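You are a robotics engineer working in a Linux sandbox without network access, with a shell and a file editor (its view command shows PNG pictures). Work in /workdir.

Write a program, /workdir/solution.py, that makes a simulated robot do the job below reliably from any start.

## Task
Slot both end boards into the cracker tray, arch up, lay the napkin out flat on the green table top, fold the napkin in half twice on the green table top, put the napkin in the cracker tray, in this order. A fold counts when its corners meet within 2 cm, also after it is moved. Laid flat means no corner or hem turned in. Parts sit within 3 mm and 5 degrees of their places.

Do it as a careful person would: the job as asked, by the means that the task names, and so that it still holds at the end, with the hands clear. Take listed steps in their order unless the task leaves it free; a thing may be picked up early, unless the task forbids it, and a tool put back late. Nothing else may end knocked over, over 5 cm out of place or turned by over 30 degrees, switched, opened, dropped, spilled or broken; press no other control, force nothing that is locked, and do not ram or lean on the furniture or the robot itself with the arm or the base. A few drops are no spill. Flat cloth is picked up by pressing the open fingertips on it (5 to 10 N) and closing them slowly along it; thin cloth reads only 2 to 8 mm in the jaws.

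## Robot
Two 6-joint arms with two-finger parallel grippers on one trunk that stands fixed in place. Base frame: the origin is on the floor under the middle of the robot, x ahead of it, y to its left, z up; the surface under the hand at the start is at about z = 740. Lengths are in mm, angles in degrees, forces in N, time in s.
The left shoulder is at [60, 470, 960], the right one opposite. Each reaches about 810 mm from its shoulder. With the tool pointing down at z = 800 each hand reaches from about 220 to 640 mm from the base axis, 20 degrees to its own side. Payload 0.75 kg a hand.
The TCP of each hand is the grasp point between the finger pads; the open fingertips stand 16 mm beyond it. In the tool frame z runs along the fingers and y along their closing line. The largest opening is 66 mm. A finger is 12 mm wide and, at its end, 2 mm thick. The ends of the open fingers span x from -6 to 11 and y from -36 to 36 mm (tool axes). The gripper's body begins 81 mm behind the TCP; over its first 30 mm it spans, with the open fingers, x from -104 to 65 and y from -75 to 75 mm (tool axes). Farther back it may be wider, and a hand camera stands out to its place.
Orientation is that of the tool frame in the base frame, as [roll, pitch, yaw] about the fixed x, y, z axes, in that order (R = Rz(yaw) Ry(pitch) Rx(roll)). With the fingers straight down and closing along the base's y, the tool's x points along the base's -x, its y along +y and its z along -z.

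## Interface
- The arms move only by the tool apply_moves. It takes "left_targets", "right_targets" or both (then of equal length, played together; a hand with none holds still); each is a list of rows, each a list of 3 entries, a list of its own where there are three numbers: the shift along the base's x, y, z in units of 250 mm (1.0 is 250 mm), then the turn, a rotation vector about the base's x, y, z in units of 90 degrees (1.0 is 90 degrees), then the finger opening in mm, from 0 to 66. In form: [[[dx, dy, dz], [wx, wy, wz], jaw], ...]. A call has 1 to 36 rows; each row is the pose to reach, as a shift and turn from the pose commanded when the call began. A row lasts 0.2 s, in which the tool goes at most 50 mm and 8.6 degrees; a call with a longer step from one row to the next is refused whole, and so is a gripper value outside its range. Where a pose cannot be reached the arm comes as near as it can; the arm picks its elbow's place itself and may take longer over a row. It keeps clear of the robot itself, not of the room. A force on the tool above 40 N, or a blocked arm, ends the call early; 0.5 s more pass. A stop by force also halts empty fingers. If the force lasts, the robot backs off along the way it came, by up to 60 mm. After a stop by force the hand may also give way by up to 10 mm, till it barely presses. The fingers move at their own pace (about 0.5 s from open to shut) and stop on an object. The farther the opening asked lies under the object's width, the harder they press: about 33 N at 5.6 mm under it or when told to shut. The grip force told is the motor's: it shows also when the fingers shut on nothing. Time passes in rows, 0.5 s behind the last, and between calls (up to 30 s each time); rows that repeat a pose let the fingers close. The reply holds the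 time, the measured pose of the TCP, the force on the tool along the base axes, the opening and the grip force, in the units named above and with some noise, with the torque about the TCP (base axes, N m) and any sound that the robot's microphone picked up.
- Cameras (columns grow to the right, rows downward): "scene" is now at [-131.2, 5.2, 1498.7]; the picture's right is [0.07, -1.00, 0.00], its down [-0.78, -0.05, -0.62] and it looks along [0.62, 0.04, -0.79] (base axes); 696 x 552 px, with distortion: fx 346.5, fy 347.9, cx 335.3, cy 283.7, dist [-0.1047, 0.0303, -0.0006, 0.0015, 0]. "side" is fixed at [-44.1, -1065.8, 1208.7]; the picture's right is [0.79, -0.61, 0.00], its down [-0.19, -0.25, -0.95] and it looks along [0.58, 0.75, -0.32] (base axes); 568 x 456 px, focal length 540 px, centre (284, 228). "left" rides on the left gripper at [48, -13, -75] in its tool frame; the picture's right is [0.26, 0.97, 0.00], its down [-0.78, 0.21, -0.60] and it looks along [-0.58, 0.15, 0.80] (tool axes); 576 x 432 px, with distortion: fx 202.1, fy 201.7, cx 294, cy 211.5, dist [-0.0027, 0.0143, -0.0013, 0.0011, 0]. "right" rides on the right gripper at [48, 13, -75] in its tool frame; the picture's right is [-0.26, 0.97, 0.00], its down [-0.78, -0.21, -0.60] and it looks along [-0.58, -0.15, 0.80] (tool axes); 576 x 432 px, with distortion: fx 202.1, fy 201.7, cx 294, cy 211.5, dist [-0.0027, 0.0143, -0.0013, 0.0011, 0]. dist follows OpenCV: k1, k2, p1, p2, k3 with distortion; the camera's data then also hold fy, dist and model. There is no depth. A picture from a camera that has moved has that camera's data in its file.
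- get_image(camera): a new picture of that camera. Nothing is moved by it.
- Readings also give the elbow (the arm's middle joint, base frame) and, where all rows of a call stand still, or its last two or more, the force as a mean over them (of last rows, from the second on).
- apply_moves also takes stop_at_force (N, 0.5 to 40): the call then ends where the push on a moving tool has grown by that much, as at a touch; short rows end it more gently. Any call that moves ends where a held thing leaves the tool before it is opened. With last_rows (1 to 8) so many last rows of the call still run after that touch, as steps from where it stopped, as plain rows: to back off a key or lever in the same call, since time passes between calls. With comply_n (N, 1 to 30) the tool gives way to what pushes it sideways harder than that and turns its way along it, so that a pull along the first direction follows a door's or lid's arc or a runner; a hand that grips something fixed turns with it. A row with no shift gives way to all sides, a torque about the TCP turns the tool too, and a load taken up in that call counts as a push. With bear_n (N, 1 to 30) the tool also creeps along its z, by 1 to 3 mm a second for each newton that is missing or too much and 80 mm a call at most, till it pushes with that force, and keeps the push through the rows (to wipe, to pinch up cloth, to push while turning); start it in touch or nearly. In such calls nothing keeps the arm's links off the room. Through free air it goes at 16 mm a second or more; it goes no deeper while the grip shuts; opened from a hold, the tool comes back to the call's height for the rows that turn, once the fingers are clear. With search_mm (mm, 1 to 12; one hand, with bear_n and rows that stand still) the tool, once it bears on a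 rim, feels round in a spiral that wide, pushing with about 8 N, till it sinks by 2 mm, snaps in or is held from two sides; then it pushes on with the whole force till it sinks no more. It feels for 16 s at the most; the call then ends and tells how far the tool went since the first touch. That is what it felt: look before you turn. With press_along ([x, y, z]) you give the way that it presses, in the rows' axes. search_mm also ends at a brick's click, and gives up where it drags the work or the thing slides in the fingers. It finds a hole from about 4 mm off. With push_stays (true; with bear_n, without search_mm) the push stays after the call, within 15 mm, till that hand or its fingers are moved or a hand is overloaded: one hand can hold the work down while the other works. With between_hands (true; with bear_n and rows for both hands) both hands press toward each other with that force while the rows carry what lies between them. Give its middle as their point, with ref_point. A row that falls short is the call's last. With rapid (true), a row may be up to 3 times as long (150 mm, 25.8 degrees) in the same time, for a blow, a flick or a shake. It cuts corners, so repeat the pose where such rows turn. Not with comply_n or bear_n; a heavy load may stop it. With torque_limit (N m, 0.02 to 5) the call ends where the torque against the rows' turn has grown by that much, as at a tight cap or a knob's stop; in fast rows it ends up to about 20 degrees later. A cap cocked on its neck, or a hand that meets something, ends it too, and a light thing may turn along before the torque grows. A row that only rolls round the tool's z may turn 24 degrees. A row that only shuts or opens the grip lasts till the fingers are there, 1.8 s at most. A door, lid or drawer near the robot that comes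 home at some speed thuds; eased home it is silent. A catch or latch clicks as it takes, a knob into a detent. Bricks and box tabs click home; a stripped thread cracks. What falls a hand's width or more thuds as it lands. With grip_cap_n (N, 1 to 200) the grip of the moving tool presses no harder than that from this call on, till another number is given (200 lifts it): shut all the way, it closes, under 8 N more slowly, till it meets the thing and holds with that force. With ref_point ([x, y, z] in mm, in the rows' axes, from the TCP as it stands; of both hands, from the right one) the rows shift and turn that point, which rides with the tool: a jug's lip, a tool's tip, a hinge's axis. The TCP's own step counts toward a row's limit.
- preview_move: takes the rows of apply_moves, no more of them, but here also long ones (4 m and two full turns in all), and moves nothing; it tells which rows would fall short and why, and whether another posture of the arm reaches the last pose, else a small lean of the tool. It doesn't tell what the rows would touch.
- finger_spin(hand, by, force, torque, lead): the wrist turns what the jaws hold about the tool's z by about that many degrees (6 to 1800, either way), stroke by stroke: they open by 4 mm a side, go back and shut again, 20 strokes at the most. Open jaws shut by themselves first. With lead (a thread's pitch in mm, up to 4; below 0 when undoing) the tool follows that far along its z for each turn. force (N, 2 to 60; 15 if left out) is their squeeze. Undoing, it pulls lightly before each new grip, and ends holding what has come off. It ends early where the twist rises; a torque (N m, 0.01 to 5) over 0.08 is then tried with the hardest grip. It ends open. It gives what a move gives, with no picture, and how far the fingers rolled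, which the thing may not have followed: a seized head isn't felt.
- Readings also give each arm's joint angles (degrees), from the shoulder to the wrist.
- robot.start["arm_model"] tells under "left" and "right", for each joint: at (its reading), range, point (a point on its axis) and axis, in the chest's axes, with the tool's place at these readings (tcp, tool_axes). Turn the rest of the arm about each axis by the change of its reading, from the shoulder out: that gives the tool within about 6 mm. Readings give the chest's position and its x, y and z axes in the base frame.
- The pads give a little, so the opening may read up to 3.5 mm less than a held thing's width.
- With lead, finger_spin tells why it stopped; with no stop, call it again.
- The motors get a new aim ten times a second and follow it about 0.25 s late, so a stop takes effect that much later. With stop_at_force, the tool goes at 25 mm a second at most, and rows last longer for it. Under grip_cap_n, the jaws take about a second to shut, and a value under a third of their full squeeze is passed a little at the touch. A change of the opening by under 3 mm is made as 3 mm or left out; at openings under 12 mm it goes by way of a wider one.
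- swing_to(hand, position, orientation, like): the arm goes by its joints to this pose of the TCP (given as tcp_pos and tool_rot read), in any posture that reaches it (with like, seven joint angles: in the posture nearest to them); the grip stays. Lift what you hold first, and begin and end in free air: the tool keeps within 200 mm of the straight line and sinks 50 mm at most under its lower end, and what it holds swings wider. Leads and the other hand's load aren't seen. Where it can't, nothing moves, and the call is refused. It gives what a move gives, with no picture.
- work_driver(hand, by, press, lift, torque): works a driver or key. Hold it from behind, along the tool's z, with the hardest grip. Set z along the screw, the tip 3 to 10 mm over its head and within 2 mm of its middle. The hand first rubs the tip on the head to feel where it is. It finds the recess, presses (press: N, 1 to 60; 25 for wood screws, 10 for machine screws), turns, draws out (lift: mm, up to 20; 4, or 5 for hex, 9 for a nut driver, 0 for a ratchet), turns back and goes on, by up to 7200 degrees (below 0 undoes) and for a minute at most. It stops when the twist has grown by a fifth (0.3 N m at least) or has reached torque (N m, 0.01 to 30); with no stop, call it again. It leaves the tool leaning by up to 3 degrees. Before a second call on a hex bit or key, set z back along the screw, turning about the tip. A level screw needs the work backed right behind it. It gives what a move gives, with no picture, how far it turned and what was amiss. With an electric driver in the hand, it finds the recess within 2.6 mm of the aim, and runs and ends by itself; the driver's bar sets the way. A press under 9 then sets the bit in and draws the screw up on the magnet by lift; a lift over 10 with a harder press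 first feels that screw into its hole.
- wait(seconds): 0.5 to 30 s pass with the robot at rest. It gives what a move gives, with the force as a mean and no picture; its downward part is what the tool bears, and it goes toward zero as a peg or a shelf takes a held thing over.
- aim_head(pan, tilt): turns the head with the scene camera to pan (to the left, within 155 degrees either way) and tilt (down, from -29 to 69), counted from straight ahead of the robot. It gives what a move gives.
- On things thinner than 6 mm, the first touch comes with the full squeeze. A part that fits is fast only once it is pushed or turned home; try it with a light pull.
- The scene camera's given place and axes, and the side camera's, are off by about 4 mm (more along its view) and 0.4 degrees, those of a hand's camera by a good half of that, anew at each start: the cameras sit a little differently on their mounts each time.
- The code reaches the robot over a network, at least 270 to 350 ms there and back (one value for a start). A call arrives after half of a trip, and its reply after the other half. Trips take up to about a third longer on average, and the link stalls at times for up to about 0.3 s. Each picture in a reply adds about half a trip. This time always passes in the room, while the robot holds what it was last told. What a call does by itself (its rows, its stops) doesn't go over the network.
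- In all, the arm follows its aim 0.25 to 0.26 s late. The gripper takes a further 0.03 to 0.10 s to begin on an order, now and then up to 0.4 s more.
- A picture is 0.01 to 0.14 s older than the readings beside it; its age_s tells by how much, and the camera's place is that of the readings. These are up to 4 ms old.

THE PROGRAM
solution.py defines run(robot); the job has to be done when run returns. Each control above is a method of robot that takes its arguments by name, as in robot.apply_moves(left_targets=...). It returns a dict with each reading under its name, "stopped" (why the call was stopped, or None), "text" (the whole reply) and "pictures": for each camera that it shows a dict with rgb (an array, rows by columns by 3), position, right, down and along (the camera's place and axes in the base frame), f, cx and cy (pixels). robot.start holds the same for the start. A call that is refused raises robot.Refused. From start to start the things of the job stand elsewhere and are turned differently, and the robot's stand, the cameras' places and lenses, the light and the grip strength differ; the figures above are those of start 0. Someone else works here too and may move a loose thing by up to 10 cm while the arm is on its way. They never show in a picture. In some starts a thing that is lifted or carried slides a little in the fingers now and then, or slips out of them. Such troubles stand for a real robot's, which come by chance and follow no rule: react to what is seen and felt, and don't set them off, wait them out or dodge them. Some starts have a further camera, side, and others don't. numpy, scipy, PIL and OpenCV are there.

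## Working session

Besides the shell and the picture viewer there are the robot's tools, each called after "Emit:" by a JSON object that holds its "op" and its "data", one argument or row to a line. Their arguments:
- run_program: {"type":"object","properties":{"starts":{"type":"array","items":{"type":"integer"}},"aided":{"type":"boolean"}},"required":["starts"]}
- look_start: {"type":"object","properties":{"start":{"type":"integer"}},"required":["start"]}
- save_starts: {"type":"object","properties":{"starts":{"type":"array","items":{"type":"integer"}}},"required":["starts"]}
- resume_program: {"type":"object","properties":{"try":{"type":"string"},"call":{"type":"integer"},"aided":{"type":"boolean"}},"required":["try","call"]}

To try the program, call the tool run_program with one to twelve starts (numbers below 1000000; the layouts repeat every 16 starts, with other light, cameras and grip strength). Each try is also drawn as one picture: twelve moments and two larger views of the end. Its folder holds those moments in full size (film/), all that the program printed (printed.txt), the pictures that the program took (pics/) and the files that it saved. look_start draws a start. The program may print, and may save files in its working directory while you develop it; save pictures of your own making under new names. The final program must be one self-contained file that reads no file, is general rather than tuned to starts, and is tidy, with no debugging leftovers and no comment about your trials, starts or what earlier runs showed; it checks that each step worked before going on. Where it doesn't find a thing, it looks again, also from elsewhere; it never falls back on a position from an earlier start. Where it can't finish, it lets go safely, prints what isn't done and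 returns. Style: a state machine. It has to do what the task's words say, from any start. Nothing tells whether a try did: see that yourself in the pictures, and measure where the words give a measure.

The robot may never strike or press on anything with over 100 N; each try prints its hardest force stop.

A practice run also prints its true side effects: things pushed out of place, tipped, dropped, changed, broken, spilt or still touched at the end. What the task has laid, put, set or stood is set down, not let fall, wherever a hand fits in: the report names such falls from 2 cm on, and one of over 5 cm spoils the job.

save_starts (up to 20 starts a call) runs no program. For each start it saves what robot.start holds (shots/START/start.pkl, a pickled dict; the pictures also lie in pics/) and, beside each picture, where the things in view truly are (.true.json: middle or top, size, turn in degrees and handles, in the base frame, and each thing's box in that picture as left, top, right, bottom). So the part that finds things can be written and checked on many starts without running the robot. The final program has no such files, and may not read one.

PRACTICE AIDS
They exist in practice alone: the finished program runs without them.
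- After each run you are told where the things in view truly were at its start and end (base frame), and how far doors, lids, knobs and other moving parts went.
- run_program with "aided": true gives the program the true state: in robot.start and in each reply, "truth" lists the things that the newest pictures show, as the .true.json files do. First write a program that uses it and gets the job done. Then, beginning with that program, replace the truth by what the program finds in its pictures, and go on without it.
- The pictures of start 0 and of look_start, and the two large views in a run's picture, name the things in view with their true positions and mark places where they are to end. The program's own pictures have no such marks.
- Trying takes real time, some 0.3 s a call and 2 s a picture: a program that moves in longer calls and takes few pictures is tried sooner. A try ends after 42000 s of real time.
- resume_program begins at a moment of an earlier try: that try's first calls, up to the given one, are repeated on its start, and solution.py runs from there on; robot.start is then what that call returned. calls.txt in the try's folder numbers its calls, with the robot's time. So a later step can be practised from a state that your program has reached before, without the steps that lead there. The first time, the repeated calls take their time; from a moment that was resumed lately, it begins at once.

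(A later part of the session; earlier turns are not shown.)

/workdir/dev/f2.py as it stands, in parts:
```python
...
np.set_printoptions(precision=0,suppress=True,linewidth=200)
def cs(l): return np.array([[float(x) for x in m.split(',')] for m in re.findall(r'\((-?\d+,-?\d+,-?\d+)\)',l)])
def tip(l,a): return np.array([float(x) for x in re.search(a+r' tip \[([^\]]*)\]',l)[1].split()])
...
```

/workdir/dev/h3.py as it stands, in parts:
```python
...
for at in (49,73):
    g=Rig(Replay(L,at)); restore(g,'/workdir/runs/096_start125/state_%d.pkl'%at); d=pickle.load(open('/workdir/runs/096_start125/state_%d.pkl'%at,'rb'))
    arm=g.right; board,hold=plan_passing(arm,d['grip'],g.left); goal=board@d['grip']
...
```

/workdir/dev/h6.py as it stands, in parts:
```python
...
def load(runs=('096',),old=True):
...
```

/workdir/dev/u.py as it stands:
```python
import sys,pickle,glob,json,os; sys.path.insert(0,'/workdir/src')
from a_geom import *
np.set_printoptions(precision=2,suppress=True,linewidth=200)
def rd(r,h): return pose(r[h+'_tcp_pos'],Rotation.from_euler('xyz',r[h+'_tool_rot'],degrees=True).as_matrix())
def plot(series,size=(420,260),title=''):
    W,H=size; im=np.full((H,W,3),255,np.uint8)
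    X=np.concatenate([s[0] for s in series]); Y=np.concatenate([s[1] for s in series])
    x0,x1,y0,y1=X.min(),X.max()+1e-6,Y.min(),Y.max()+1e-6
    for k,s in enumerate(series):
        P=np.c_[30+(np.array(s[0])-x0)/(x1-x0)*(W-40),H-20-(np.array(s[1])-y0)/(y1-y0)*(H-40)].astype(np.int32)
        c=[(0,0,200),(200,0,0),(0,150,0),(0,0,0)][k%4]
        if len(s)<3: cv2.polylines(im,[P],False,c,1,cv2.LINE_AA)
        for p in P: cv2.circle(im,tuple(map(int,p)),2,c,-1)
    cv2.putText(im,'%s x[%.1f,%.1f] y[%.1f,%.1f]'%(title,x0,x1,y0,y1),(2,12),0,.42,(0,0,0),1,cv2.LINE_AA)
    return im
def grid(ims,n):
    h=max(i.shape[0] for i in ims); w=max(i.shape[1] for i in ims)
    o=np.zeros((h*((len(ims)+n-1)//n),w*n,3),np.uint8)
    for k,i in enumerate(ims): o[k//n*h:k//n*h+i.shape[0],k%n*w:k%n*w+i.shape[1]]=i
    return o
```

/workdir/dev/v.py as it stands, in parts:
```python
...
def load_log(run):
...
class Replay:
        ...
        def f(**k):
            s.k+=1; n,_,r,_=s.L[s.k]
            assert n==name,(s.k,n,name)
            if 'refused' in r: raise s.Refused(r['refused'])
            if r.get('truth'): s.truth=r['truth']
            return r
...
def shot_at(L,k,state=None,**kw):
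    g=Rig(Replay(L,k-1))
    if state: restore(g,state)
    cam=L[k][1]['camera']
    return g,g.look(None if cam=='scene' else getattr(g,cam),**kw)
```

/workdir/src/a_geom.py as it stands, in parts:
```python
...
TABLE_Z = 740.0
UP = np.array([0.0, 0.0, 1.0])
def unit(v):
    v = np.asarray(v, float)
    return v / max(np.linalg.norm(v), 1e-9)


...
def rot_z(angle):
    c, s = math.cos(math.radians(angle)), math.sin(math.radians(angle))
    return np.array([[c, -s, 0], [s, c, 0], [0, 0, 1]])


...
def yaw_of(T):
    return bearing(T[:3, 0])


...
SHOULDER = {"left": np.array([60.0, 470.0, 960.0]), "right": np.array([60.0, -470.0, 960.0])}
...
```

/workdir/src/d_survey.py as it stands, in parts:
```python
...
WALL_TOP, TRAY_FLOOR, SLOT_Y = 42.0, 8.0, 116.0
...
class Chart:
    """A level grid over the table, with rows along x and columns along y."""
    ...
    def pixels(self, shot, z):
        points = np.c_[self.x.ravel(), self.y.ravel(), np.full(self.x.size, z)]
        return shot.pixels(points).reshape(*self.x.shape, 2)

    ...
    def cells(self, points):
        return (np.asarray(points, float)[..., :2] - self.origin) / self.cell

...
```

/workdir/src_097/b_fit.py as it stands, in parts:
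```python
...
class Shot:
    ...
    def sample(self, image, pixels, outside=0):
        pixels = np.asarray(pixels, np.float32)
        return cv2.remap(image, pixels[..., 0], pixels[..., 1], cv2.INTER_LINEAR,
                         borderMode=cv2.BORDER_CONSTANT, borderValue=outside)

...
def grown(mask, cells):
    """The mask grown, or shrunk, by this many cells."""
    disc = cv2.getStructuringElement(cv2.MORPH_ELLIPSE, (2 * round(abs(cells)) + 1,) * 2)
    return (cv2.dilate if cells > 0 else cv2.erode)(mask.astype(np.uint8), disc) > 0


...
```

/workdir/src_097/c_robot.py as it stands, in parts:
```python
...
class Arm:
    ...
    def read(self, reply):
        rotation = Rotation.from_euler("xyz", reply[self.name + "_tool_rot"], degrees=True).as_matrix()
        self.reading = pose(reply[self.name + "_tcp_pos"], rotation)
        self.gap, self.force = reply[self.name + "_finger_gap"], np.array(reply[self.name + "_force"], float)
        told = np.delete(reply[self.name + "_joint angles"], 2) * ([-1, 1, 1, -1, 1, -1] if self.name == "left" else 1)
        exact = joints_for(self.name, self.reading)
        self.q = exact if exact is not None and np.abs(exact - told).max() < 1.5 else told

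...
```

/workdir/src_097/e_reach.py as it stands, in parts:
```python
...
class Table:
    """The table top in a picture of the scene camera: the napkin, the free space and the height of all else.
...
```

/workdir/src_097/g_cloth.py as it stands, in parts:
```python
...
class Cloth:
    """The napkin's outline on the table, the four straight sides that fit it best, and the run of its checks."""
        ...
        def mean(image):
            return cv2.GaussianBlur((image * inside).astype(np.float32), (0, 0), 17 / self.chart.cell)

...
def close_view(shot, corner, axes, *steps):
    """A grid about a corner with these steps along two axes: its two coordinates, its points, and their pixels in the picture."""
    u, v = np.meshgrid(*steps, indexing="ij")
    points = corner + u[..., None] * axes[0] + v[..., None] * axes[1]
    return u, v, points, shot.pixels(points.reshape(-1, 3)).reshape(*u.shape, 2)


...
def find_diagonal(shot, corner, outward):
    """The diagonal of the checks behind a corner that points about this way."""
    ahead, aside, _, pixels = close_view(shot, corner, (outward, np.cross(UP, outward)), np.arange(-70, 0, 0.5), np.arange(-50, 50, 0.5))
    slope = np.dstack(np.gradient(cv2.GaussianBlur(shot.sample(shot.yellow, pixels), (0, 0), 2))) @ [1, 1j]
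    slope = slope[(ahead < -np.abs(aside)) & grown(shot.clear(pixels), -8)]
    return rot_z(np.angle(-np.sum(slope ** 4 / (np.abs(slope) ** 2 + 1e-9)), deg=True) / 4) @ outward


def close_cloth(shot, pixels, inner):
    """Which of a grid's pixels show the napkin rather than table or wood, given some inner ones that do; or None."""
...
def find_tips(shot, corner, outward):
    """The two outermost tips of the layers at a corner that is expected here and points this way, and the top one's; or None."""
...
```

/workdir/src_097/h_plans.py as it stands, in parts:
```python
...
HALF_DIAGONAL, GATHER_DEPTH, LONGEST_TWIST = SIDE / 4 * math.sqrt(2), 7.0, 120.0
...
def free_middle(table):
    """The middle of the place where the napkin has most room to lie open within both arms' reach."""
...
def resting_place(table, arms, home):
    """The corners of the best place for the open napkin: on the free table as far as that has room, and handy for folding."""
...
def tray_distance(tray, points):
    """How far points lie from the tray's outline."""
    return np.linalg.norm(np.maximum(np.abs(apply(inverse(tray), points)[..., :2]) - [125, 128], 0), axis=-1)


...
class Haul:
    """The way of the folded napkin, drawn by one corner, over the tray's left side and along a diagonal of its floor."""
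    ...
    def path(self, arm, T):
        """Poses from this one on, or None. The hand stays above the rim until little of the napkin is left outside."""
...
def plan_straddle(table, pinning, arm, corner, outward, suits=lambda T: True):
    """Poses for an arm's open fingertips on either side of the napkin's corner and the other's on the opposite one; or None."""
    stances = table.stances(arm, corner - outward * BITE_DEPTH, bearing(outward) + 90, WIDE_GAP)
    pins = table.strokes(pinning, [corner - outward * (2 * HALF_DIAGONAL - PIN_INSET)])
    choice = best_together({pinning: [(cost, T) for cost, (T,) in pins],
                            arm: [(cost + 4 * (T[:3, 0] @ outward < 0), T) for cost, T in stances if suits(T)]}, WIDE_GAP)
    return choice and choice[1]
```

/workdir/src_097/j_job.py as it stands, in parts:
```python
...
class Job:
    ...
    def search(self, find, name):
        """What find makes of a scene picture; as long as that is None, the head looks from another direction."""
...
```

```bash
cd /workdir; for s in 1009 1025 1073; do echo "## $s"; awk '/===== fold/{f=1} /follow/{if(f)print; f=0} f' runs/098_start$s/dev.txt | grep -E "take|bear|pinch|follow|stopped|text" | sed -E 's/^\[([0-9]+) t([0-9]+) r[0-9]+\]/\1/; s/ d \[.*\]//' | cut -c1-200; done
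```

```text
## 1009
359 take l [469. 323.] yaw -90 lean 0 r [467.   9.] yaw 90 lean 20
363   bear 12.0 l tip [475.7 321.9 740.4] tilt -0.7 gap 46.5 r tip [471.5  13.6 743.6] tilt 0.8 gap 45.6 9 339 341 343 479 484]
364   bear 12.0 l tip [477.1 320.2 740. ] tilt 0.0 gap 4.8 r tip [475.7  19.  743.4] tilt 0.5 gap 2.0 5 305 341 348 448 452]
364 pinch l tip [477. 320. 740.] F [-3.  0. 12.] gap 4.8 fl -0.5 r tip [476.  19. 743.] F [-5. -5. 13.] gap 2.0 fl 1.0 (348,-20,2) (319,320,1) (623,339,1) (623,-9,1) top 23 open 0.85
365 follow l tip [481. 319. 760.] F [ 1. -1. -3.] gap 1.7 fl -0.5 r tip [476.  19. 759.] F [ 7.  6. -2.] gap 2.0 fl 1.0 (346,-19,2) (324,324,1) (624,339,1) (621,-9,1) top 39 open 0.85
486 take l [464. 310.] yaw -88 lean 5 r [475.   5.] yaw 104 lean 25
490   bear 12.0 l tip [470.7 307.  741.2] tilt -0.8 gap 46.2 r tip [479.8  10.2 744.7] tilt 1.1 gap 45.6 3 339 345 346 479 485]
491   bear 12.0 l tip [471.8 306.6 740.8] tilt 0.6 gap 4.2 r tip [483.1  11.3 744.5] tilt 0.1 gap 2.2 4 305 343 348 445 463]
491 pinch l tip [472. 307. 741.] F [-4.  0. 12.] gap 4.2 fl -0.2 r tip [483.  11. 744.] F [-6. -5. 13.] gap 2.2 fl 1.7 (631,-14,5) (347,-20,1) (312,321,1) (617,334,1) top 18 open 0.88
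492 follow l tip [473. 308. 756.] F [ 2. -0. -4.] gap 2.0 fl -0.2 r tip [480.   9. 757.] F [ 7.  6. -4.] gap 2.2 fl 1.7 (630,-16,6) (347,-20,1) (316,322,1) (619,331,1) top 32 open 0.88
## 1025
447 take l [476. 307.] yaw -90 lean 5 r [473.   2.] yaw 102 lean 25
451   bear 12.0 l tip [477.3 306.6 741.1] tilt -0.5 gap 45.4 r tip [474.7   5.8 743.5] tilt 0.4 gap 45.9 8 338 341 342 479 482]
452   bear 12.0 l tip [482.7 304.7 740.9] tilt -0.4 gap 2.2 r tip [479.1  11.4 743.6] tilt 1.0 gap 2.0 7 305 345 346 452 464]
452 pinch l tip [483. 305. 741.] F [-4.  1. 13.] gap 2.2 fl -0.1 r tip [479.  11. 744.] F [-1. -1. 14.] gap 2.0 fl 0.7 (629,-21,1) (629,325,1) (324,329,2) (332,-16,1) top 21 open 0.91
453 follow l tip [485. 306. 757.] F [ 1. -1. -3.] gap 2.2 fl -0.1 r tip [481.  10. 761.] F [ 2.  1. -3.] gap 2.0 fl 0.7 (629,-21,1) (630,324,1) (326,328,3) (332,-16,1) top 35 open 0.91
## 1073
262 take l [468. 305.] yaw -91 lean 5 r [464.  -4.] yaw -91 lean 10
266   bear 12.0 l tip [472.1 305.5 741.5] tilt -0.7 gap 46.6 r tip [463.3  -3.9 741.9] tilt 0.3 gap 45.6 7 342 343 343 482 484]
267   bear 12.0 l tip [477.6 303.4 741.2] tilt -0.5 gap 3.4 r tip [469.7   5.2 741.8] tilt -2.1 gap 1.0 4 322 345 347 459 473]
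267 pinch l tip [478. 303. 741.] F [-5.  1. 13.] gap 3.4 fl 0.2 r tip [470.   5. 742.] F [-5. -5. 12.] gap 1.0 fl 0.2 (642,-18,1) (623,326,2) (319,328,1) (320,-19,1) top 19 open 0.91
268   bear 6 r tip [477.2   0.6 742.8] tilt -2.4 gap 54.1 3 340 344 344 466 475]
269   bear 16.0 r tip [477.5   0.8 742.8] tilt -2.5 gap 54.4 3 340 344 344 466 475]
270   text: right hand out of reach, approached as far as the arm can: row 1 (row 1: joint 2 at its end (1 is at the shoulder); short by 7.0 mm and 1.0 degrees)
270   bear 16.0 r tip [477.5   0.9 742.1] tilt -1.1 gap 54.4 3 340 344 344 466 475]
271   bear 16.0 r tip [473.    3.9 741.7] tilt -0.7 gap 7.1 4 306 347 348 458 467]
271 pinch r tip [473.   4. 742.] F [-1. -1. 17.] gap 7.1 fl 0.1 (620,-27,1) (625,321,2) (319,330,1) (316,-17,1) top 22 open 0.89
272 follow l tip [481. 303. 760.] F [ 1. -0. -3.] gap 2.0 fl 0.2 r tip [478.   4. 766.] F [ 4.  5. -2.] gap 2.0 fl 0.1 (620,-27,1) (626,321,2) (322,328,1) (322,-18,1) top 43 open 0.88
503 take l [468. 305.] yaw -92 lean 5 r [459.  -4.] yaw -92 lean 10
507   bear 12.0 l tip [473.8 303.8 741.5] tilt -1.1 gap 46.2 r tip [459.5   0.  741.7] tilt -0.6 gap 45.9 3 337 340 346 477 482]
508   bear 12.0 l tip [476.4 302.8 741.1] tilt 0.1 gap 2.0 r tip [464.3   3.1 741.8] tilt -0.3 gap 7.5 7 305 338 348 456 458]
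508 pinch l tip [476. 303. 741.] F [-2.  1. 13.] gap 2.0 fl 0.1 r tip [464.   3. 742.] F [-5. -5. 13.] gap 7.5 fl 0.2 (625,320,1) (320,325,1) (311,-13,1) (608,-28,1) top 25 open 0.89
509 follow l tip [479. 303. 760.] F [ 0.  0. -3.] gap 2.0 fl 0.1 r tip [466.   4. 762.] F [10. 10. -2.] gap 2.0 fl 0.2 (625,319,1) (323,326,1) (311,-11,1) (608,-28,1) top 38 open 0.88
```

```bash
cd /workdir; for s in 1025 1073 1041; do echo "## $s"; awk '/===== check_fold/{f=1} /===== spread/{f=0} f' runs/098_start$s/dev.txt | grep -E "=====|cloth \[\[|twist |gather l|gather r|bite |sight|END" | grep -v "===== check_fold" | sed -E 's/^\[([0-9]+) t([0-9]+) r[0-9]+\]/\1/; s/ blunt.*//; s/ top [0-9]+ open.* d / d /' | cut -c1-150 | head -64; done
```

```text
## 1025
464    cloth [[337, 20], [527, 11], [519, 191], [336, 188]] len [190. 181. 183. 168.]
464 ===== aim
464 twist l [430. 103.] yaw 165 lean 0 l [424. 109.] yaw 45 lean 0
473    cloth [[379, 15], [556, 77], [496, 241], [329, 200]] len [188. 175. 172. 191.]
473 ===== aim
473 twist l [440. 133.] yaw 165 lean 0 l [440. 133.] yaw 45 lean 0
482    cloth [[413, 35], [565, 112], [490, 269], [324, 188]] len [171. 174. 185. 177.]
482 ===== aim
482 twist l [448. 151.] yaw 105 lean 0 l [448. 151.] yaw 41 lean 0
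491    cloth [[344, 114], [498, 41], [570, 200], [403, 277]] len [170. 174. 184. 173.]
491 ===== gather
491 gather r [484.  90.] yaw -167 lean 36 askew l [413. 251.] yaw 112 lean 5
493 sight [405.1 260.9] spread 24 all 23 (409,266,4) (393,253,2) (390,257,3) (418,262,4) d [ 5 10 21 21 27 28]
504 sight [398.5 260.2] spread 25 all 24 (403,267,6) (388,255,2) (383,256,4) (406,263,4) d [ 5  5 20 20 23 24]
512 sight [387.5 253.3] spread 22 all 21 (391,260,6) (377,248,4) (373,251,6) (392,256,4) d [ 5  5 17 19 20 20]
521 sight [379.6 247.1] spread 20 all 20 (382,254,7) (370,242,9) (367,246,10) (383,250,6) d [ 4  5 16 17 17 17]
524    cloth [[348, 94], [511, 51], [553, 219], [375, 258]] len [169. 174. 182. 166.]
524 ===== aim
524 twist l [447. 156.] yaw 75 lean 0 l [447. 150.] yaw 50 lean 0
533    cloth [[332, 130], [468, 26], [571, 165], [424, 273]] len [171. 173. 183. 170.]
533 ===== iron
554    cloth [[329, 115], [469, 20], [566, 163], [413, 269]] len [169. 173. 186. 175.]
554 ===== iron
575    cloth [[353, 107], [493, 9], [591, 155], [441, 258]] len [170. 175. 182. 175.]
575 ===== gather
575 gather r [487.  60.] yaw -169 lean 27 askew l [447. 230.] yaw 102 lean 10
577 sight [440.2 241.3] spread 24 all 23 (444,247,7) (425,238,6) (424,240,7) (443,243,5) d [ 2  5 19 19 21 21]
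589 sight [447.4 244.7] spread 16 all 15 (449,248,5) (438,245,4) (435,245,7) (444,246,5) d [ 4  5  6  9 11 14]
592    cloth [[354, 112], [496, 12], [592, 159], [446, 252]] len [173. 175. 172. 167.]
592 ===== stow
592 ===== aim
592 twist l [472. 134.] yaw 60 lean 0 l [472. 134.] yaw 50 lean 0
601    cloth [[352, 124], [484, 11], [593, 146], [458, 256]] len [173. 174. 174. 169.]
601 ===== stow
601 ===== aim
601 twist l [472. 134.] yaw 45 lean 0 l [472. 134.] yaw 41 lean 0
610    cloth [[353, 127], [482, 10], [595, 143], [462, 256]] len [173. 174. 175. 169.]
610 ===== stow
## 1073
283    cloth [[343, 25], [519, 20], [526, 194], [346, 190]] len [176. 173. 179. 166.]
283 ===== aim
283 twist l [433. 107.] yaw 165 lean 0 l [433. 113.] yaw 45 lean 0
292    cloth [[408, 23], [566, 100], [484, 254], [332, 173]] len [175. 174. 172. 168.]
292 ===== aim
292 twist l [447. 138.] yaw 165 lean 0 l [447. 138.] yaw 45 lean 0
301    cloth [[430, 29], [578, 124], [498, 273], [339, 179]] len [176. 168. 185. 176.]
301 ===== aim
301 twist l [461. 151.] yaw 120 lean 0 l [461. 151.] yaw 46 lean 0
310    cloth [[353, 104], [517, 52], [585, 207], [412, 268]] len [172. 170. 184. 174.]
310 ===== aim
310 twist l [467. 158.] yaw 75 lean 0 l [467. 152.] yaw 51 lean 0
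319    cloth [[341, 137], [479, 37], [592, 162], [449, 274]] len [171. 168. 182. 175.]
319 ===== gather
319 gather r [478.  73.] yaw -168 lean 36 askew l [452. 246.] yaw 97 lean 5
321 sight [446.5 272.2] spread 3 all 6 (441,274,1) (451,266,3) (442,268,3) (440,271,1) d [ 3  4  6  9 12 13]
323    cloth [[341, 136], [480, 37], [592, 162], [449, 274]] len [171. 168. 182. 175.]
323 ===== iron
344    cloth [[331, 153], [460, 39], [580, 160], [448, 284]] len [172. 171. 182. 176.]
344 ===== iron
365    cloth [[355, 142], [491, 39], [601, 171], [464, 280]] len [171. 172. 176. 176.]
365 ===== gather
365 gather r [490.  79.] yaw -168 lean 36 askew l [467. 252.] yaw 96 lean 5
367 sight [461.2 277.8] spread 2 all 6 (456,279,1) (466,272,3) (457,273,3) (455,276,1) d [ 3  4  6  9 12 12]
369    cloth [[355, 142], [491, 39], [602, 171], [464, 280]] len [170. 172. 176. 176.]
369 ===== stow
369 ===== aim
369 twist l [478. 158.] yaw 60 lean 0 l [478. 152.] yaw 52 lean 0
378    cloth [[352, 152], [476, 36], [600, 154], [474, 279]] len [170. 171. 178. 176.]
378 ===== stow
378 ===== aim
378 twist l [475. 155.] yaw 45 lean 0 l [475. 149.] yaw 44 lean 0
387    cloth [[475, 31], [601, 147], [478, 275], [353, 151]] len [171. 177. 176. 171.]
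387 ===== stow
520    cloth [[346, 21], [524, 16], [519, 196], [345, 192]] len [179. 181. 175. 171.]
520 ===== aim
520 twist l [433. 106.] yaw 165 lean 0 l [433. 112.] yaw 45 lean 0
529    cloth [[353, 39], [528, 35], [535, 204], [359, 213]] len [175. 170. 176. 175.]
529 ===== aim
529 twist l [444. 123.] yaw 165 lean 0 l [444. 123.] yaw 45 lean 0
538    cloth [[426, 34], [575, 131], [488, 275], [332, 187]] len [178. 168. 179. 179.]
538 ===== aim
538 twist l [455. 157.] yaw 120 lean 0 l [455. 151.] yaw 48 lean 0
547    cloth [[332, 134], [471, 32], [576, 167], [440, 280]] len [172. 171. 177. 181.]
547 ===== gather
547 gather r [469.  79.] yaw -167 lean 36 askew l [443. 252.] yaw 97 lean 5
549 sight [440.8 269.8] spread 13 all 12 (440,270,8) (414,256,1) (428,263,1) (431,272,3) d [10 10 16 16 23 30]
551    cloth [[332, 134], [471, 32], [576, 167], [440, 280]] len [173. 171. 177. 182.]
551 ===== iron
572    cloth [[373, 79], [534, 17], [603, 177], [432, 248]] len [172. 174. 185. 179.]
572 ===== aim
572 twist l [486. 130.] yaw 75 lean 0 l [486. 130.] yaw 47 lean 0
581    cloth [[371, 96], [525, 15], [613, 164], [455, 256]] len [174. 173. 183. 180.]
581 ===== iron
602    cloth [[393, 89], [543, 4], [635, 152], [480, 246]] len [173. 175. 182. 180.]
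602 ===== aim
602 twist l [513. 123.] yaw 60 lean 0 l [513. 123.] yaw 33 lean 0
611    cloth [[507, 1], [637, 116], [520, 254], [388, 129]] len [174. 181. 182. 174.]
611 ===== gather
611 ===== aim
611 twist l [513. 125.] yaw 45 lean 0 l [513. 125.] yaw 36 lean 0
620    cloth [[495, 2], [636, 101], [530, 251], [389, 138]] len [173. 184. 181. 173.]
620 ===== gather
## 1041
271    cloth [[343, 18], [518, 14], [524, 192], [345, 187]] len [176. 178. 179. 169.]
271 ===== aim
271 twist l [433. 103.] yaw 165 lean 0 l [427. 109.] yaw 45 lean 0
280    cloth [[404, 18], [562, 105], [469, 253], [324, 165]] len [181. 175. 169. 167.]
280 ===== aim
280 twist l [440. 136.] yaw 165 lean 0 l [440. 136.] yaw 45 lean 0
289    cloth [[330, 132], [488, 44], [568, 200], [423, 288]] len [181. 176. 170. 181.]
289 ===== aim
289 twist l [452. 166.] yaw 150 lean 0 l [452. 160.] yaw 50 lean 0
298    cloth [[343, 114], [509, 62], [574, 224], [399, 285]] len [174. 174. 186. 179.]
298 ===== gather
298 gather r [493. 101.] yaw -127 lean 45 l [409. 264.] yaw 116 lean 0
300 sight [399.5 281.7] spread 2 all 13 (394,282,2) (397,273,1) (396,266,3) (403,271,3) d [ 7  7  9 10 14 16]
302    cloth [[343, 114], [509, 62], [574, 223], [399, 285]] len [174. 174. 185. 179.]
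302 ===== iron
323    cloth [[343, 92], [512, 49], [569, 214], [389, 265]] len [174. 175. 188. 179.]
323 ===== aim
323 twist l [453. 155.] yaw 75 lean 0 l [453. 149.] yaw 52 lean 0
332    cloth [[344, 94], [507, 41], [577, 203], [400, 264]] len [171. 177. 187. 179.]
332 ===== iron
353    cloth [[337, 93], [480, 1], [586, 137], [434, 243]] len [170. 172. 185. 179.]
353 ===== gather
353 gather r [478.  43.] yaw -89 lean 27 askew l [439. 215.] yaw 101 lean 20
355 sight [433.7 239.2] spread 2 all 1 (429,240,2) (428,232,1) (433,226,3) (436,227,3) d [ 3  8  8 10 15 15]
357    cloth [[337, 93], [480, 1], [586, 137], [434, 243]] len [170. 172. 186. 179.]
357 ===== stow
357 ===== aim
357 twist l [459. 118.] yaw 45 lean 0 l [459. 118.] yaw 40 lean 0
366    cloth [[335, 103], [469, -1], [588, 128], [443, 244]] len [169. 175. 186. 178.]
366 ===== stow
366 bite l [447. 207.] yaw 146 lean 0 r [466.  27.] yaw 96 lean 25
385 ===== inspect
387 END (511,-109,9) (502,-109,9) (510,-127,12) (514,-127,11) d [ 4  9 18 18 20 22] [('crack', [455.0, -198.0, 761.0], -165.0, 0), ('end b', [426.0, -
387 ===== tidy
389 sight [ 512.9 -111.2] spread 5 all 16 (511,-109,9) (502,-109,9) (510,-127,12) (514,-127,11) d [ 4  9 18 18 20 22]
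390 END (511,-109,9) (502,-109,9) (510,-127,12) (514,-127,11) d [ 4  9 18 18 20 22] [('crack', [455.0, -198.0, 761.0], -165.0, 0), ('end b', [426.0, -
```

```bash
cd /workdir/dev; ls ../runs/098_start1073/ | grep state | sort -t_ -k2 -n | tr '\n' ' ' | cut -c1-1200; cat > m2.py <<'E'
from v import *
def scene_at(run,call):
    """table, arms, tray at the last scene picture at or before this call"""
    d=glob.glob(f'/workdir/runs/{run}')[0]; L=load_log(d)
    k=max(i for i in range(call+1) if L[i][0]=='get_image' and L[i][1]['camera']=='scene')
    st=min((f for f in glob.glob(d+'/state_*.pkl') if int(f.split('_')[-1][:-4])>=k),key=lambda f:int(f.split('_')[-1][:-4]))
    g,shot=shot_at(L,k,st); S=pickle.load(open(st,'rb'))
    g.left.floor,g.right.floor=S['floor']
    return Table(shot,S['tray']),(g.left,g.right),S['tray'],S,shot
if __name__=='__main__':
    table,arms,tray,S,shot=scene_at(sys.argv[1],int(sys.argv[2])); left,right=arms
    print(tray[:3,3],yaw_of(tray),table.near,table.edge)
    xs=range(int(sys.argv[3]),int(sys.argv[3])+91,15); ys=range(int(sys.argv[4]),int(sys.argv[4])+91,15)
    print('     ',*['%-17d'%y for y in ys])
    for x in xs:
        row=[]
        for y in ys:
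            c=np.array([x,y,TABLE_Z]); s=''
            for off in (-15,0,15):
                o=rot_z(off)@Haul(tray,c).direction; C=c+HALF_DIAGONAL*o
                st=plan_straddle(table,left,right,C,o,lambda T:Haul(tray,c).path(right,T))
                s+='%2.0f'%math.degrees(math.acos(-st[right][2,2])) if st else ' -'
                s+='g' if plan_straddle(table,right,left,c-HALF_DIAGONAL*o,-o) else '-'
            o=Haul(tray,c).direction; C=c+HALF_DIAGONAL*o
            row.append('%s %3d %3d'%(s,tray_distance(tray,C),math.dist(C[:2],SHOULDER['right'][:2])))
        print(x,' ',*row,flush=True)
E
time python3 m2.py 098_start1073 369 405 75
```

```text
state_0.pkl state_16.pkl state_29.pkl state_46.pkl state_58.pkl state_62.pkl state_80.pkl state_85.pkl state_106.pkl state_118.pkl state_120.pkl state_126.pkl state_128.pkl state_144.pkl state_146.pkl state_152.pkl state_154.pkl state_170.pkl state_172.pkl state_178.pkl state_186.pkl state_188.pkl state_189.pkl state_202.pkl state_210.pkl state_212.pkl state_213.pkl state_226.pkl state_234.pkl state_236.pkl state_237.pkl state_243.pkl state_245.pkl state_251.pkl state_259.pkl state_261.pkl state_262.pkl state_281.pkl state_283.pkl state_290.pkl state_292.pkl state_299.pkl state_301.pkl state_308.pkl state_310.pkl state_317.pkl state_319.pkl state_321.pkl state_323.pkl state_342.pkl state_344.pkl state_363.pkl state_365.pkl state_367.pkl state_369.pkl state_376.pkl state_378.pkl state_385.pkl state_387.pkl state_388.pkl state_397.pkl state_399.pkl state_405.pkl state_407.pkl state_423.pkl state_425.pkl state_441.pkl state_443.pkl state_459.pkl state_461.pkl state_477.pkl state_479.pkl state_485.pkl state_493.pkl state_501.pkl state_503.pkl state_518.pkl state_520.pkl state_527.pkl state_529.pkl state_536.pkl state_538.pkl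 state_545.pkl state_547.pkl state_549.pkl state_551.pkl state
[ 451.39 -190.63  740.  ] 13.345083508525397 298.0 306.0
      75                90                105               120               135               150               165              
405   15g -g -g  24 593 20g20g -g  37 599 10g20g -g  51 607 20g -g -g  65 615 25g -g -g  80 624 25g -g -g  94 634 25g -g -g 108 644
420    5g -g -g  18 593 20g20g -g  32 600 10g20g -g  47 608 15g -g -g  61 617 25g -g -g  75 626 25g -g -g  90 636 30g -g -g 105 647
435    -g -g -g  14 592 10g20g -g  28 600 10g20g -g  43 609 20g25g -g  57 619 20g -g -g  72 629 25g -g -g  87 639 30g -g -g 101 650
450    -g -g -g  10 592 10g20g -g  25 601 20g25g -g  40 611 20g25g -g  54 621 25g -g -g  69 631 25g -g -g  84 642 30g -g -g  99 653
465    -g -g --   8 592  5g15g -g  23 602 15g25g -g  38 613 20g25g -g  52 623 20g -g -g  67 635 25g -g -g  82 646 30g -g -g  96 657
480    -g -g --   8 593  -g -g -g  22 604 10g25g -g  37 615 15g -g --  51 627 20g -g -g  66 638 25g -g -g  80 650 30g -g -g  95 662
495    -g -g --   9 595  -g -g -g  23 607  -g -g -g  37 619 20g -g --  51 631 20g -g --  65 642 25g -g -g  79 654 35g -g -g  94 666
real	0m12.785s
user	0m10.857s
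sys	0m0.455s
```

```bash
cd /workdir/dev; grep -E "t(454|519|588|631|650|859|932) .*VIEW" ../runs/098_start1025/dev.txt | cut -c1-140; cat > m3.py <<'E'
from m2 import *
tiles=[]
for spec in sys.argv[1:]:
    run,call=spec.split('@'); table,arms,tray,S,shot=scene_at(run,int(call)); c=Cloth(table)
    ch=Chart((230,740),(-140,420),1.0); px=ch.pixels(shot,TABLE_Z+1)
    im=np.clip(shot.sample(shot.rgb.astype(np.float32),px),0,255).astype(np.uint8)[:,:,::-1].copy()
    for p in c.outline[::2]: cv2.circle(im,tuple(ch.cells(p).round().astype(int)[::-1]),0,(0,0,255),-1)
    R_=resting_place(table,arms,free_middle(table)); print(R_[:,:2].round().tolist(), free_middle(table))
    for p in R_: cv2.circle(im,tuple(ch.cells(p).round().astype(int)[::-1]),3,(255,0,0),1)
    tiles.append(im[::-1,::-1])
cv2.imwrite('/workdir/v/a.png',np.hstack(tiles))
E
python3 m3.py $(grep -E "t(631|859) .*VIEW" ../runs/098_start1025/dev.txt | sed -E 's/^\[([0-9]+).*/098_start1025@\1/' | uniq)
```

```text
[192 t454 r748] VIEW (631,317,2) (633,-13,2) (289,-36,1) (291,300,14) top 14 open 0.99 d [330 336 341 345 464 492] stowed False near 298.0
[216 t519 r809] VIEW (633,316,2) (632,-14,3) (288,-32,1) (297,303,15) top 15 open 0.99 d [330 335 337 344 461 490] stowed False near 298.0
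[217 t519 r811] VIEW (633,316,2) (632,-14,3) (288,-32,1) (297,303,15) top 15 open 0.99 d [330 335 337 344 461 490] stowed False near 298.0
[240 t588 r911] VIEW (632,314,3) (629,-19,2) (285,-31,1) (304,301,16) top 16 open 0.98 d [329 333 333 344 456 489] stowed False near 298.0
[241 t588 r912] VIEW (632,314,3) (629,-19,2) (285,-31,1) (304,301,16) top 16 open 0.98 d [329 333 333 344 456 489] stowed False near 298.0
[257 t631 r953] VIEW (632,316,3) (633,-18,2) (289,-33,1) (304,299,16) top 16 open 0.98 d [329 333 334 344 457 489] stowed False near 298.0
[258 t631 r954] VIEW (632,316,3) (633,-18,2) (289,-33,1) (304,299,16) top 16 open 0.98 d [329 333 334 344 457 489] stowed False near 298.0
[266 t650 r972] VIEW (632,316,3) (633,-18,2) (289,-33,1) (300,301,14) top 14 open 0.98 d [333 334 334 344 461 489] stowed False near 298.0
[339 t859 r1193] VIEW (632,340,4) (633,4,2) (295,-18,1) (299,321,12) top 12 open 0.96 d [334 336 339 339 461 492] stowed False near 298.0
[340 t859 r1194] VIEW (632,340,4) (633,4,2) (295,-18,1) (299,321,12) top 12 open 0.96 d [334 336 339 339 461 492] stowed False near 298.0
[363 t932 r1365] VIEW (636,325,1) (295,319,1) (288,-19,4) (626,-11,1) top 11 open 0.99 d [336 338 338 341 467 489] stowed False near 298.0
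[364 t932 r1366] VIEW (636,325,1) (295,319,1) (288,-19,4) (626,-11,1) top 11 open 0.99 d [336 338 338 341 467 489] stowed False near 298.0
[[301.0, -15.0], [647.0, -15.0], [647.0, 331.0], [301.0, 331.0]] [470. 158. 740.]
[[301.0, -15.0], [647.0, -15.0], [647.0, 331.0], [301.0, 331.0]] [470. 158. 740.]
[[301.0, -3.0], [647.0, -3.0], [647.0, 343.0], [301.0, 343.0]] [470. 158. 740.]
[[301.0, -3.0], [647.0, -3.0], [647.0, 343.0], [301.0, 343.0]] [470. 158. 740.]
```

View /workdir/v/a.png

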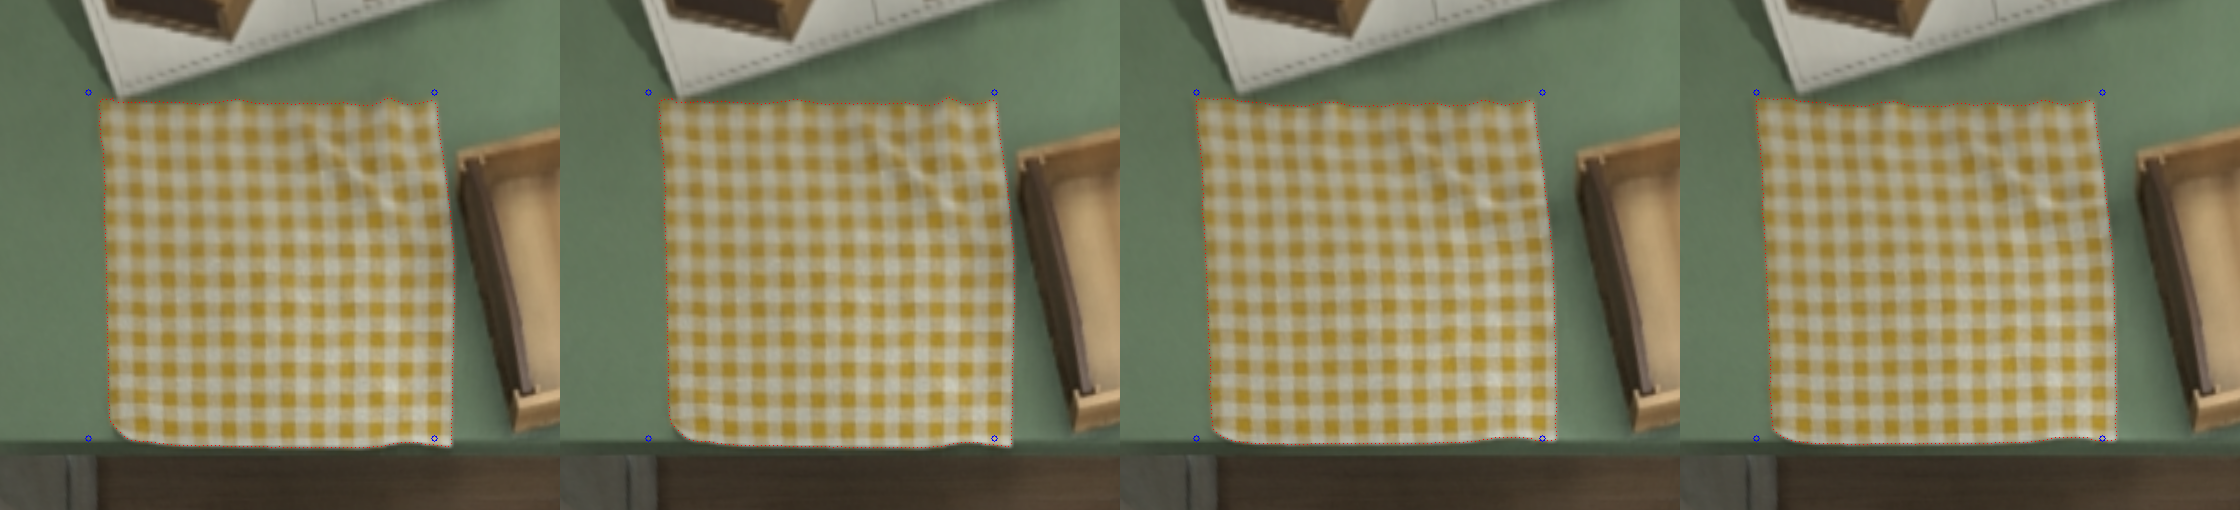

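```bash
cd /workdir; python3 - <<'E'
import glob,re
for d in sorted(glob.glob('runs/09[68]_*')):
    L=open(d+'/dev.txt').read().split('\n'); st=''; out=[]
    for l in L:
        m=re.search(r'===== (\w+)',l)
        if m:
            st=m.group(1)
            if st in('fold','stow','iron','aim'): out.append({'fold':'|F','stow':'T','iron':'I','aim':'a'}[st])
        m=re.search(r'sight.*spread (\d+) all (\d+).* d \[(.*)\]',l)
        if m: out.append('%s%s/%s:%s'%(st[0],m.group(1),m.group(2),m.group(3).split()[-1]))
    s=int(d.split('start')[1]); print(s,s%16,' '.join(out))
E
```

```text
120 8 |F a a a g3/6:8 I I a g2/9:9 T t47/45:8 t39/37:7 t38/36:11 t28/26:9 t28/26:9 t39/37:14 |F a a a g4/11:13 I I g3/10:13 T t47/47:14 t29/32:12 t3/10:13
121 9 |F a a a g3/7:10 I I g3/7:9 T t4/12:14
122 10 |F |F a a a a g3/10:17 I I g3/8:15 T t12/11:12
123 11 |F a a a g13/12:17 I I g12/10:14 T t7/8:12
124 12 |F a a a g9/7:12 I I g14/12:12 T t15/13:12
125 13 
126 14 |F a a a g4/12:14 I a I g4/12:15 T t68/66:13 t57/55:13 t41/39:12 t36/34:10 t4/4:16
127 15 |F a |F a a a g14/12:6 I I g8/6:6 T t6/7:9
128 0 |F a a a g10/9:10 I I g12/11:10 T t13/15:16
129 1 |F a a a g2/0:31 I a I T a T a T t6/6:42
130 2 |F a a a g12/10:9 I I g10/8:10 T t9/10:10
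131 3 |F a a a g3/5:7 I I g10/8:8 T t7/5:6
1008 0 |F a a a g11/10:11 I I g11/10:10 T t11/10:8
1009 1 |F a a a g0/61:64 |F a a a g37/36:35 g37/36:35 g36/35:36 g32/33:35 g26/26:23
1010 2 |F a a a g30/29:24 g2/16:26 I I g2/7:27 T t5/5:15
1011 3 |F a a a g3/5:10 I I g3/7:10 T t9/8:11
1013 5 |F a a a g17/35:30 |F a a a g2/7:10 I I g2/7:11 T t0/40:12 |F a a a g2/9:16 I I g2/6:12 T t3/7:12
1015 7 |F a a a g17/16:29 I I g15/14:27 T t27/26:37 t24/23:24 t13/18:23
1025 1 |F a a a g24/23:28 g25/24:24 g22/21:20 g20/20:17 a I I g24/23:21 g16/15:14 T a T a T
1041 1 |F a a a g2/13:16 I a I g2/1:15 T a T t5/16:22
1057 1 |F a a a a g7/22:43 I I g7/25:39
1073 1 |F a a a a g3/6:13 I I g2/6:12 T a T a T |F a a a g13/12:30 I a I a a
1089 1 
1105 1 
```

```bash
cd /workdir/dev; cat > m4.py <<'E'
from m2 import *
def sights(run,kind='tidy'):
    d='/workdir/runs/'+run; L=load_log(d); T=open(d+'/dev.txt').read().split('\n'); st=''; prev=None
    for l in T:
        m=re.search(r'===== (\w+)',l)
        if m: st=m.group(1); k0=int(l[1:].split()[0])
        if 'sight' in l and st==kind:
            k=int(l[1:].split()[0]); f=d+'/state_%d.pkl'%k0; S=pickle.load(open(f,'rb'))
            g,shot=shot_at(L,k,f); arm=getattr(g,L[k][1]['camera'])
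            C=np.array([[float(v) for v in c.split(',')] for c in re.findall(r'\((-?\d+,-?\d+,-?\d+)\)',l)]); C[:,2]+=740
            p=np.array([float(v) for v in re.search(r'sight \[(.*?)\]',l).group(1).split()])
            yield k,shot,arm,p,C,S,l
if __name__=='__main__':
    tiles=[]
    for spec in sys.argv[1:]:
        run,n=spec.split('@')
        k,shot,arm,p,C,S,l=list(sights(run))[int(n)]
        tray=S['tray']; K=C.mean(0); o=unit((K-tray[:3,3])*[1,1,0]); corner=np.r_[K[:2],TABLE_Z+TRAY_FLOOR+2+S['floor'][1]]
        u,v,pts,px=close_view(shot,corner,(o,np.cross(UP,o)),np.arange(-70,50,0.3),np.arange(-65,65,0.3))
        im=np.clip(shot.sample(shot.rgb.astype(np.float32),px),0,255).astype(np.uint8)[:,:,::-1].copy()
        def at(P): return int(((P-corner)@np.cross(UP,o)+65)/.3),int(((P-corner)@o+70)/.3)
        for P in C: cv2.circle(im,at(P),3,(255,0,0),1)
        t=find_tips(shot,corner,o)
        for j,P in enumerate([] if t is None else t): cv2.circle(im,at(P),5,(0,0,255) if j<2 else (0,160,0),2)
        cv2.putText(im,spec+' '+re.search(r'spread \d+ all \d+',l).group(0),(4,14),0,.45,(0,0,0),1)
        tiles.append(im)
    while len(tiles)%3: tiles.append(tiles[0]*0)
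    cv2.imwrite('/workdir/v/a.png',np.vstack([np.hstack(tiles[i:i+3]) for i in range(0,len(tiles),3)]))
E
python3 m4.py 096_start120@0 096_start120@3 096_start120@6 096_start126@0 098_start1013@0 098_start1041@0
```

```text
(no output)
```

View /workdir/v/a.png

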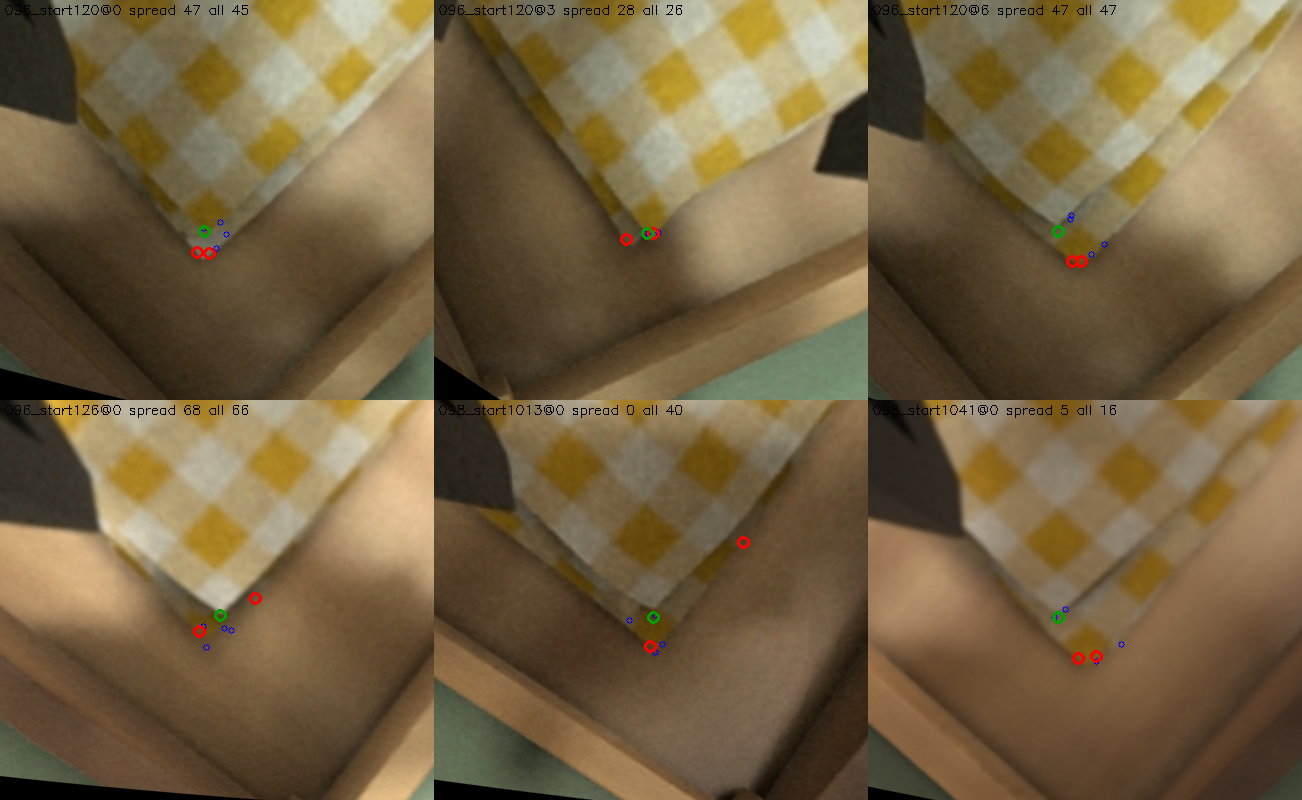

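```bash
cd /workdir/dev; cat > m5.py <<'E'
from m4 import *
tiles=[]
for spec in sys.argv[1:]:
    run,n=spec.split('@'); kind='gather' if n[0]=='g' else 'tidy'
    k,shot,arm,p,C,S,l=list(sights(run,kind))[int(n.strip('g'))]
    tray=S['tray']; K=C.mean(0); o=unit((K-tray[:3,3])*[1,1,0]) if kind=='tidy' else S['vars']['open_corner']; corner=np.r_[K[:2],TABLE_Z+TRAY_FLOOR*(kind=='tidy')+2+S['floor'][1]]
    o=find_diagonal(shot,corner,o)
    ahead,aside,pts,px=close_view(shot,corner,(o,np.cross(UP,o)),np.arange(-70,40,0.5),np.arange(-65,65,0.5))
    cloth=close_cloth(shot,px,ahead<-30-np.abs(aside))
    im=np.clip(shot.sample(shot.rgb.astype(np.float32),px),0,255).astype(np.uint8)[:,:,::-1].copy()
    im[cloth&~grown(cloth,-1)]=(255,0,0)
    def at(P): return int(((P-corner)@np.cross(UP,o)+65)/.5),int(((P-corner)@o+70)/.5)
    for j,P in enumerate(find_tips(shot,corner,o)): cv2.circle(im,at(P),3,(0,0,255) if j<2 else (0,160,0),1)
    tiles.append(cv2.resize(im,None,fx=2,fy=2))
cv2.imwrite('/workdir/v/a.png',np.hstack(tiles))
E
python3 m5.py 098_start1013@0 096_start126@0
```

```text
(no output)
```

View /workdir/v/a.png

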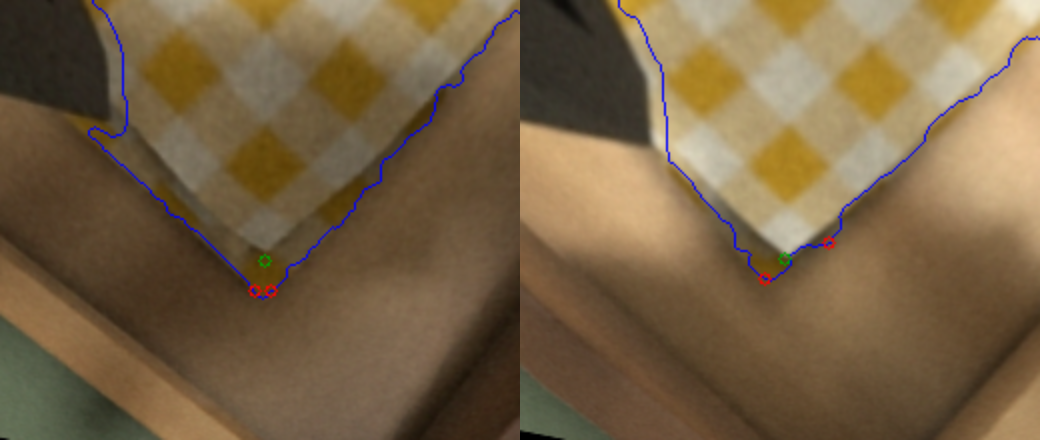

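```bash
cd /workdir/dev; cat p.py; grep -n "plan_opening\|openings(\|plan_twist\|plan_straddle" *.py | grep -v "^m[0-9]" | cut -c1-150 | head -20; cat dry4.py | head -60
```

```text
def sub(f,a,b,n=1):
    f='/workdir/src/'+f+('' if f.endswith('.py') else '.py')
    s=open(f).read(); assert s.count(a)>=1,(f,a); assert n!=1 or s.count(a)==1,(f,a,s.count(a)); open(f,'w').write(s.replace(a,b))
def between(f,a,b,new):
    f='/workdir/src/'+f+('' if f.endswith('.py') else '.py')
    s=open(f).read(); i=s.index(a); j=s.index(b,i) if b else len(s); open(f,'w').write(s[:i]+new+s[j:])
ed1.py:86:sub('h_plans','''def plan_straddle(''','''def plan_ironing(table, arms, start, end, inward):
ed1.py:100:def plan_straddle(''')
p70.py:92:sub('h_plans','''def plan_twist(''','''def plan_tidy(table, arm, corner, outward, spread):
p70.py:103:def plan_twist(''')
t61.py:14:    p=plan_twist(t,arms,q,o,tray)
t73.py:5:a,A,B=plan_twist(t,arms,q,o,tray); ang=wrap(tool_yaw(B)-tool_yaw(A)); m=q.corners.mean(0)+(touch_of(B)-touch_of(A))*[1,1,0]; o=rot_z(ang)@o; 
t85.py:23:            o=sorted(openings(t,home,way,WHOLE_SPAN),key=lambda x:x[0])[:3]; print(' way',way,[(round(c,1),l.end[:2].tolist(),l.line,l.run) 
t87.py:22:        try: lay,paths=plan_opening(t,Pair(poses),home,way); out+='\n   open %d %s: way %d end %s line %d run %d (%.0fs)'%(way,(yl,yr),lay.w
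t88.py:14:                try: lay,ps=plan_opening(t,pair,home,way); out+='\n      open %d: way %d end %s line %d run %d (%.0fs) %s'%(way,lay.way,lay.
trace.py:68:wrapm(globals(),'plan_opening',lambda r,t,p,h,way:note('lay',laynote(r[0]),'FLIP' if r[0].way!=way else '',posenote({a:P[-1] for a,P in r[
# dry run with a synthetic cloth: dry3.py picture state:shape ...
from dummy import *
os.makedirs('/tmp/dry',exist_ok=True); os.chdir('/tmp/dry')
st=pickle.load(open('/workdir/shots/1/start.pkl','rb'))
G={}; exec(compile(open('/workdir/solution.py').read().replace('*10)%2','*0)+1'),'solution.py','exec'),G)
G['Job'].orient=lambda J:(J.search(J.track_tray,'t'),'spread')[1]
G['find_corner']=lambda s,c,o:c; B=[30,20,10,40,22,10]; G['find_tips']=lambda s,c,o,*a:np.array([c,c+[B.pop(0) if B else 2,0,0]])
D=Dummy(st,None); D.pic=picture('/workdir/runs/093_start33/pics/047_scene.png')
def rect(x0,x1,y0,y1): return np.array([[x0,y0,740],[x1,y0,740],[x1,y1,740],[x0,y1,740.]])
def dia(x,y,a): return np.array([[x,y,740]+122*heading(a+90*k) for k in range(4)])
shapes=[rect(291,637,-22,324)+[[0,-5,0],[0,5,0],[0,5,0],[0,-5,0]],rect(291,637,-22,324),rect(350,522,30,202),dia(440,130,50),dia(440,130,-40)]+[dia(440,130,-80)]*8
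def nxt(J):
    J.rig.park(*J.arms); t=J.table=G['Table'](J.rig.look(),J.tray_pose)
    if not shapes: raise SystemExit
    P=shapes.pop(0)
    if P is not None: t.cloth=t.chart.polygon(P); t.red=cv2.GaussianBlur(t.cloth.astype(np.float32),(0,0),0.7)
    J.cloth=G['Cloth'](t); J.home=G['free_middle'](t); return t,J.cloth
G['Job'].view_napkin=nxt
try: G['run'](D)
except SystemExit: pass
t=open('dev.txt').read(); print('\n',len(t.split('\n')),'lines;',[l[:150] for l in t.split('\n') if 'HOOK' in l or 'SETBACK' in l or 'Error' in l or ' lay ' in l][:8])
```

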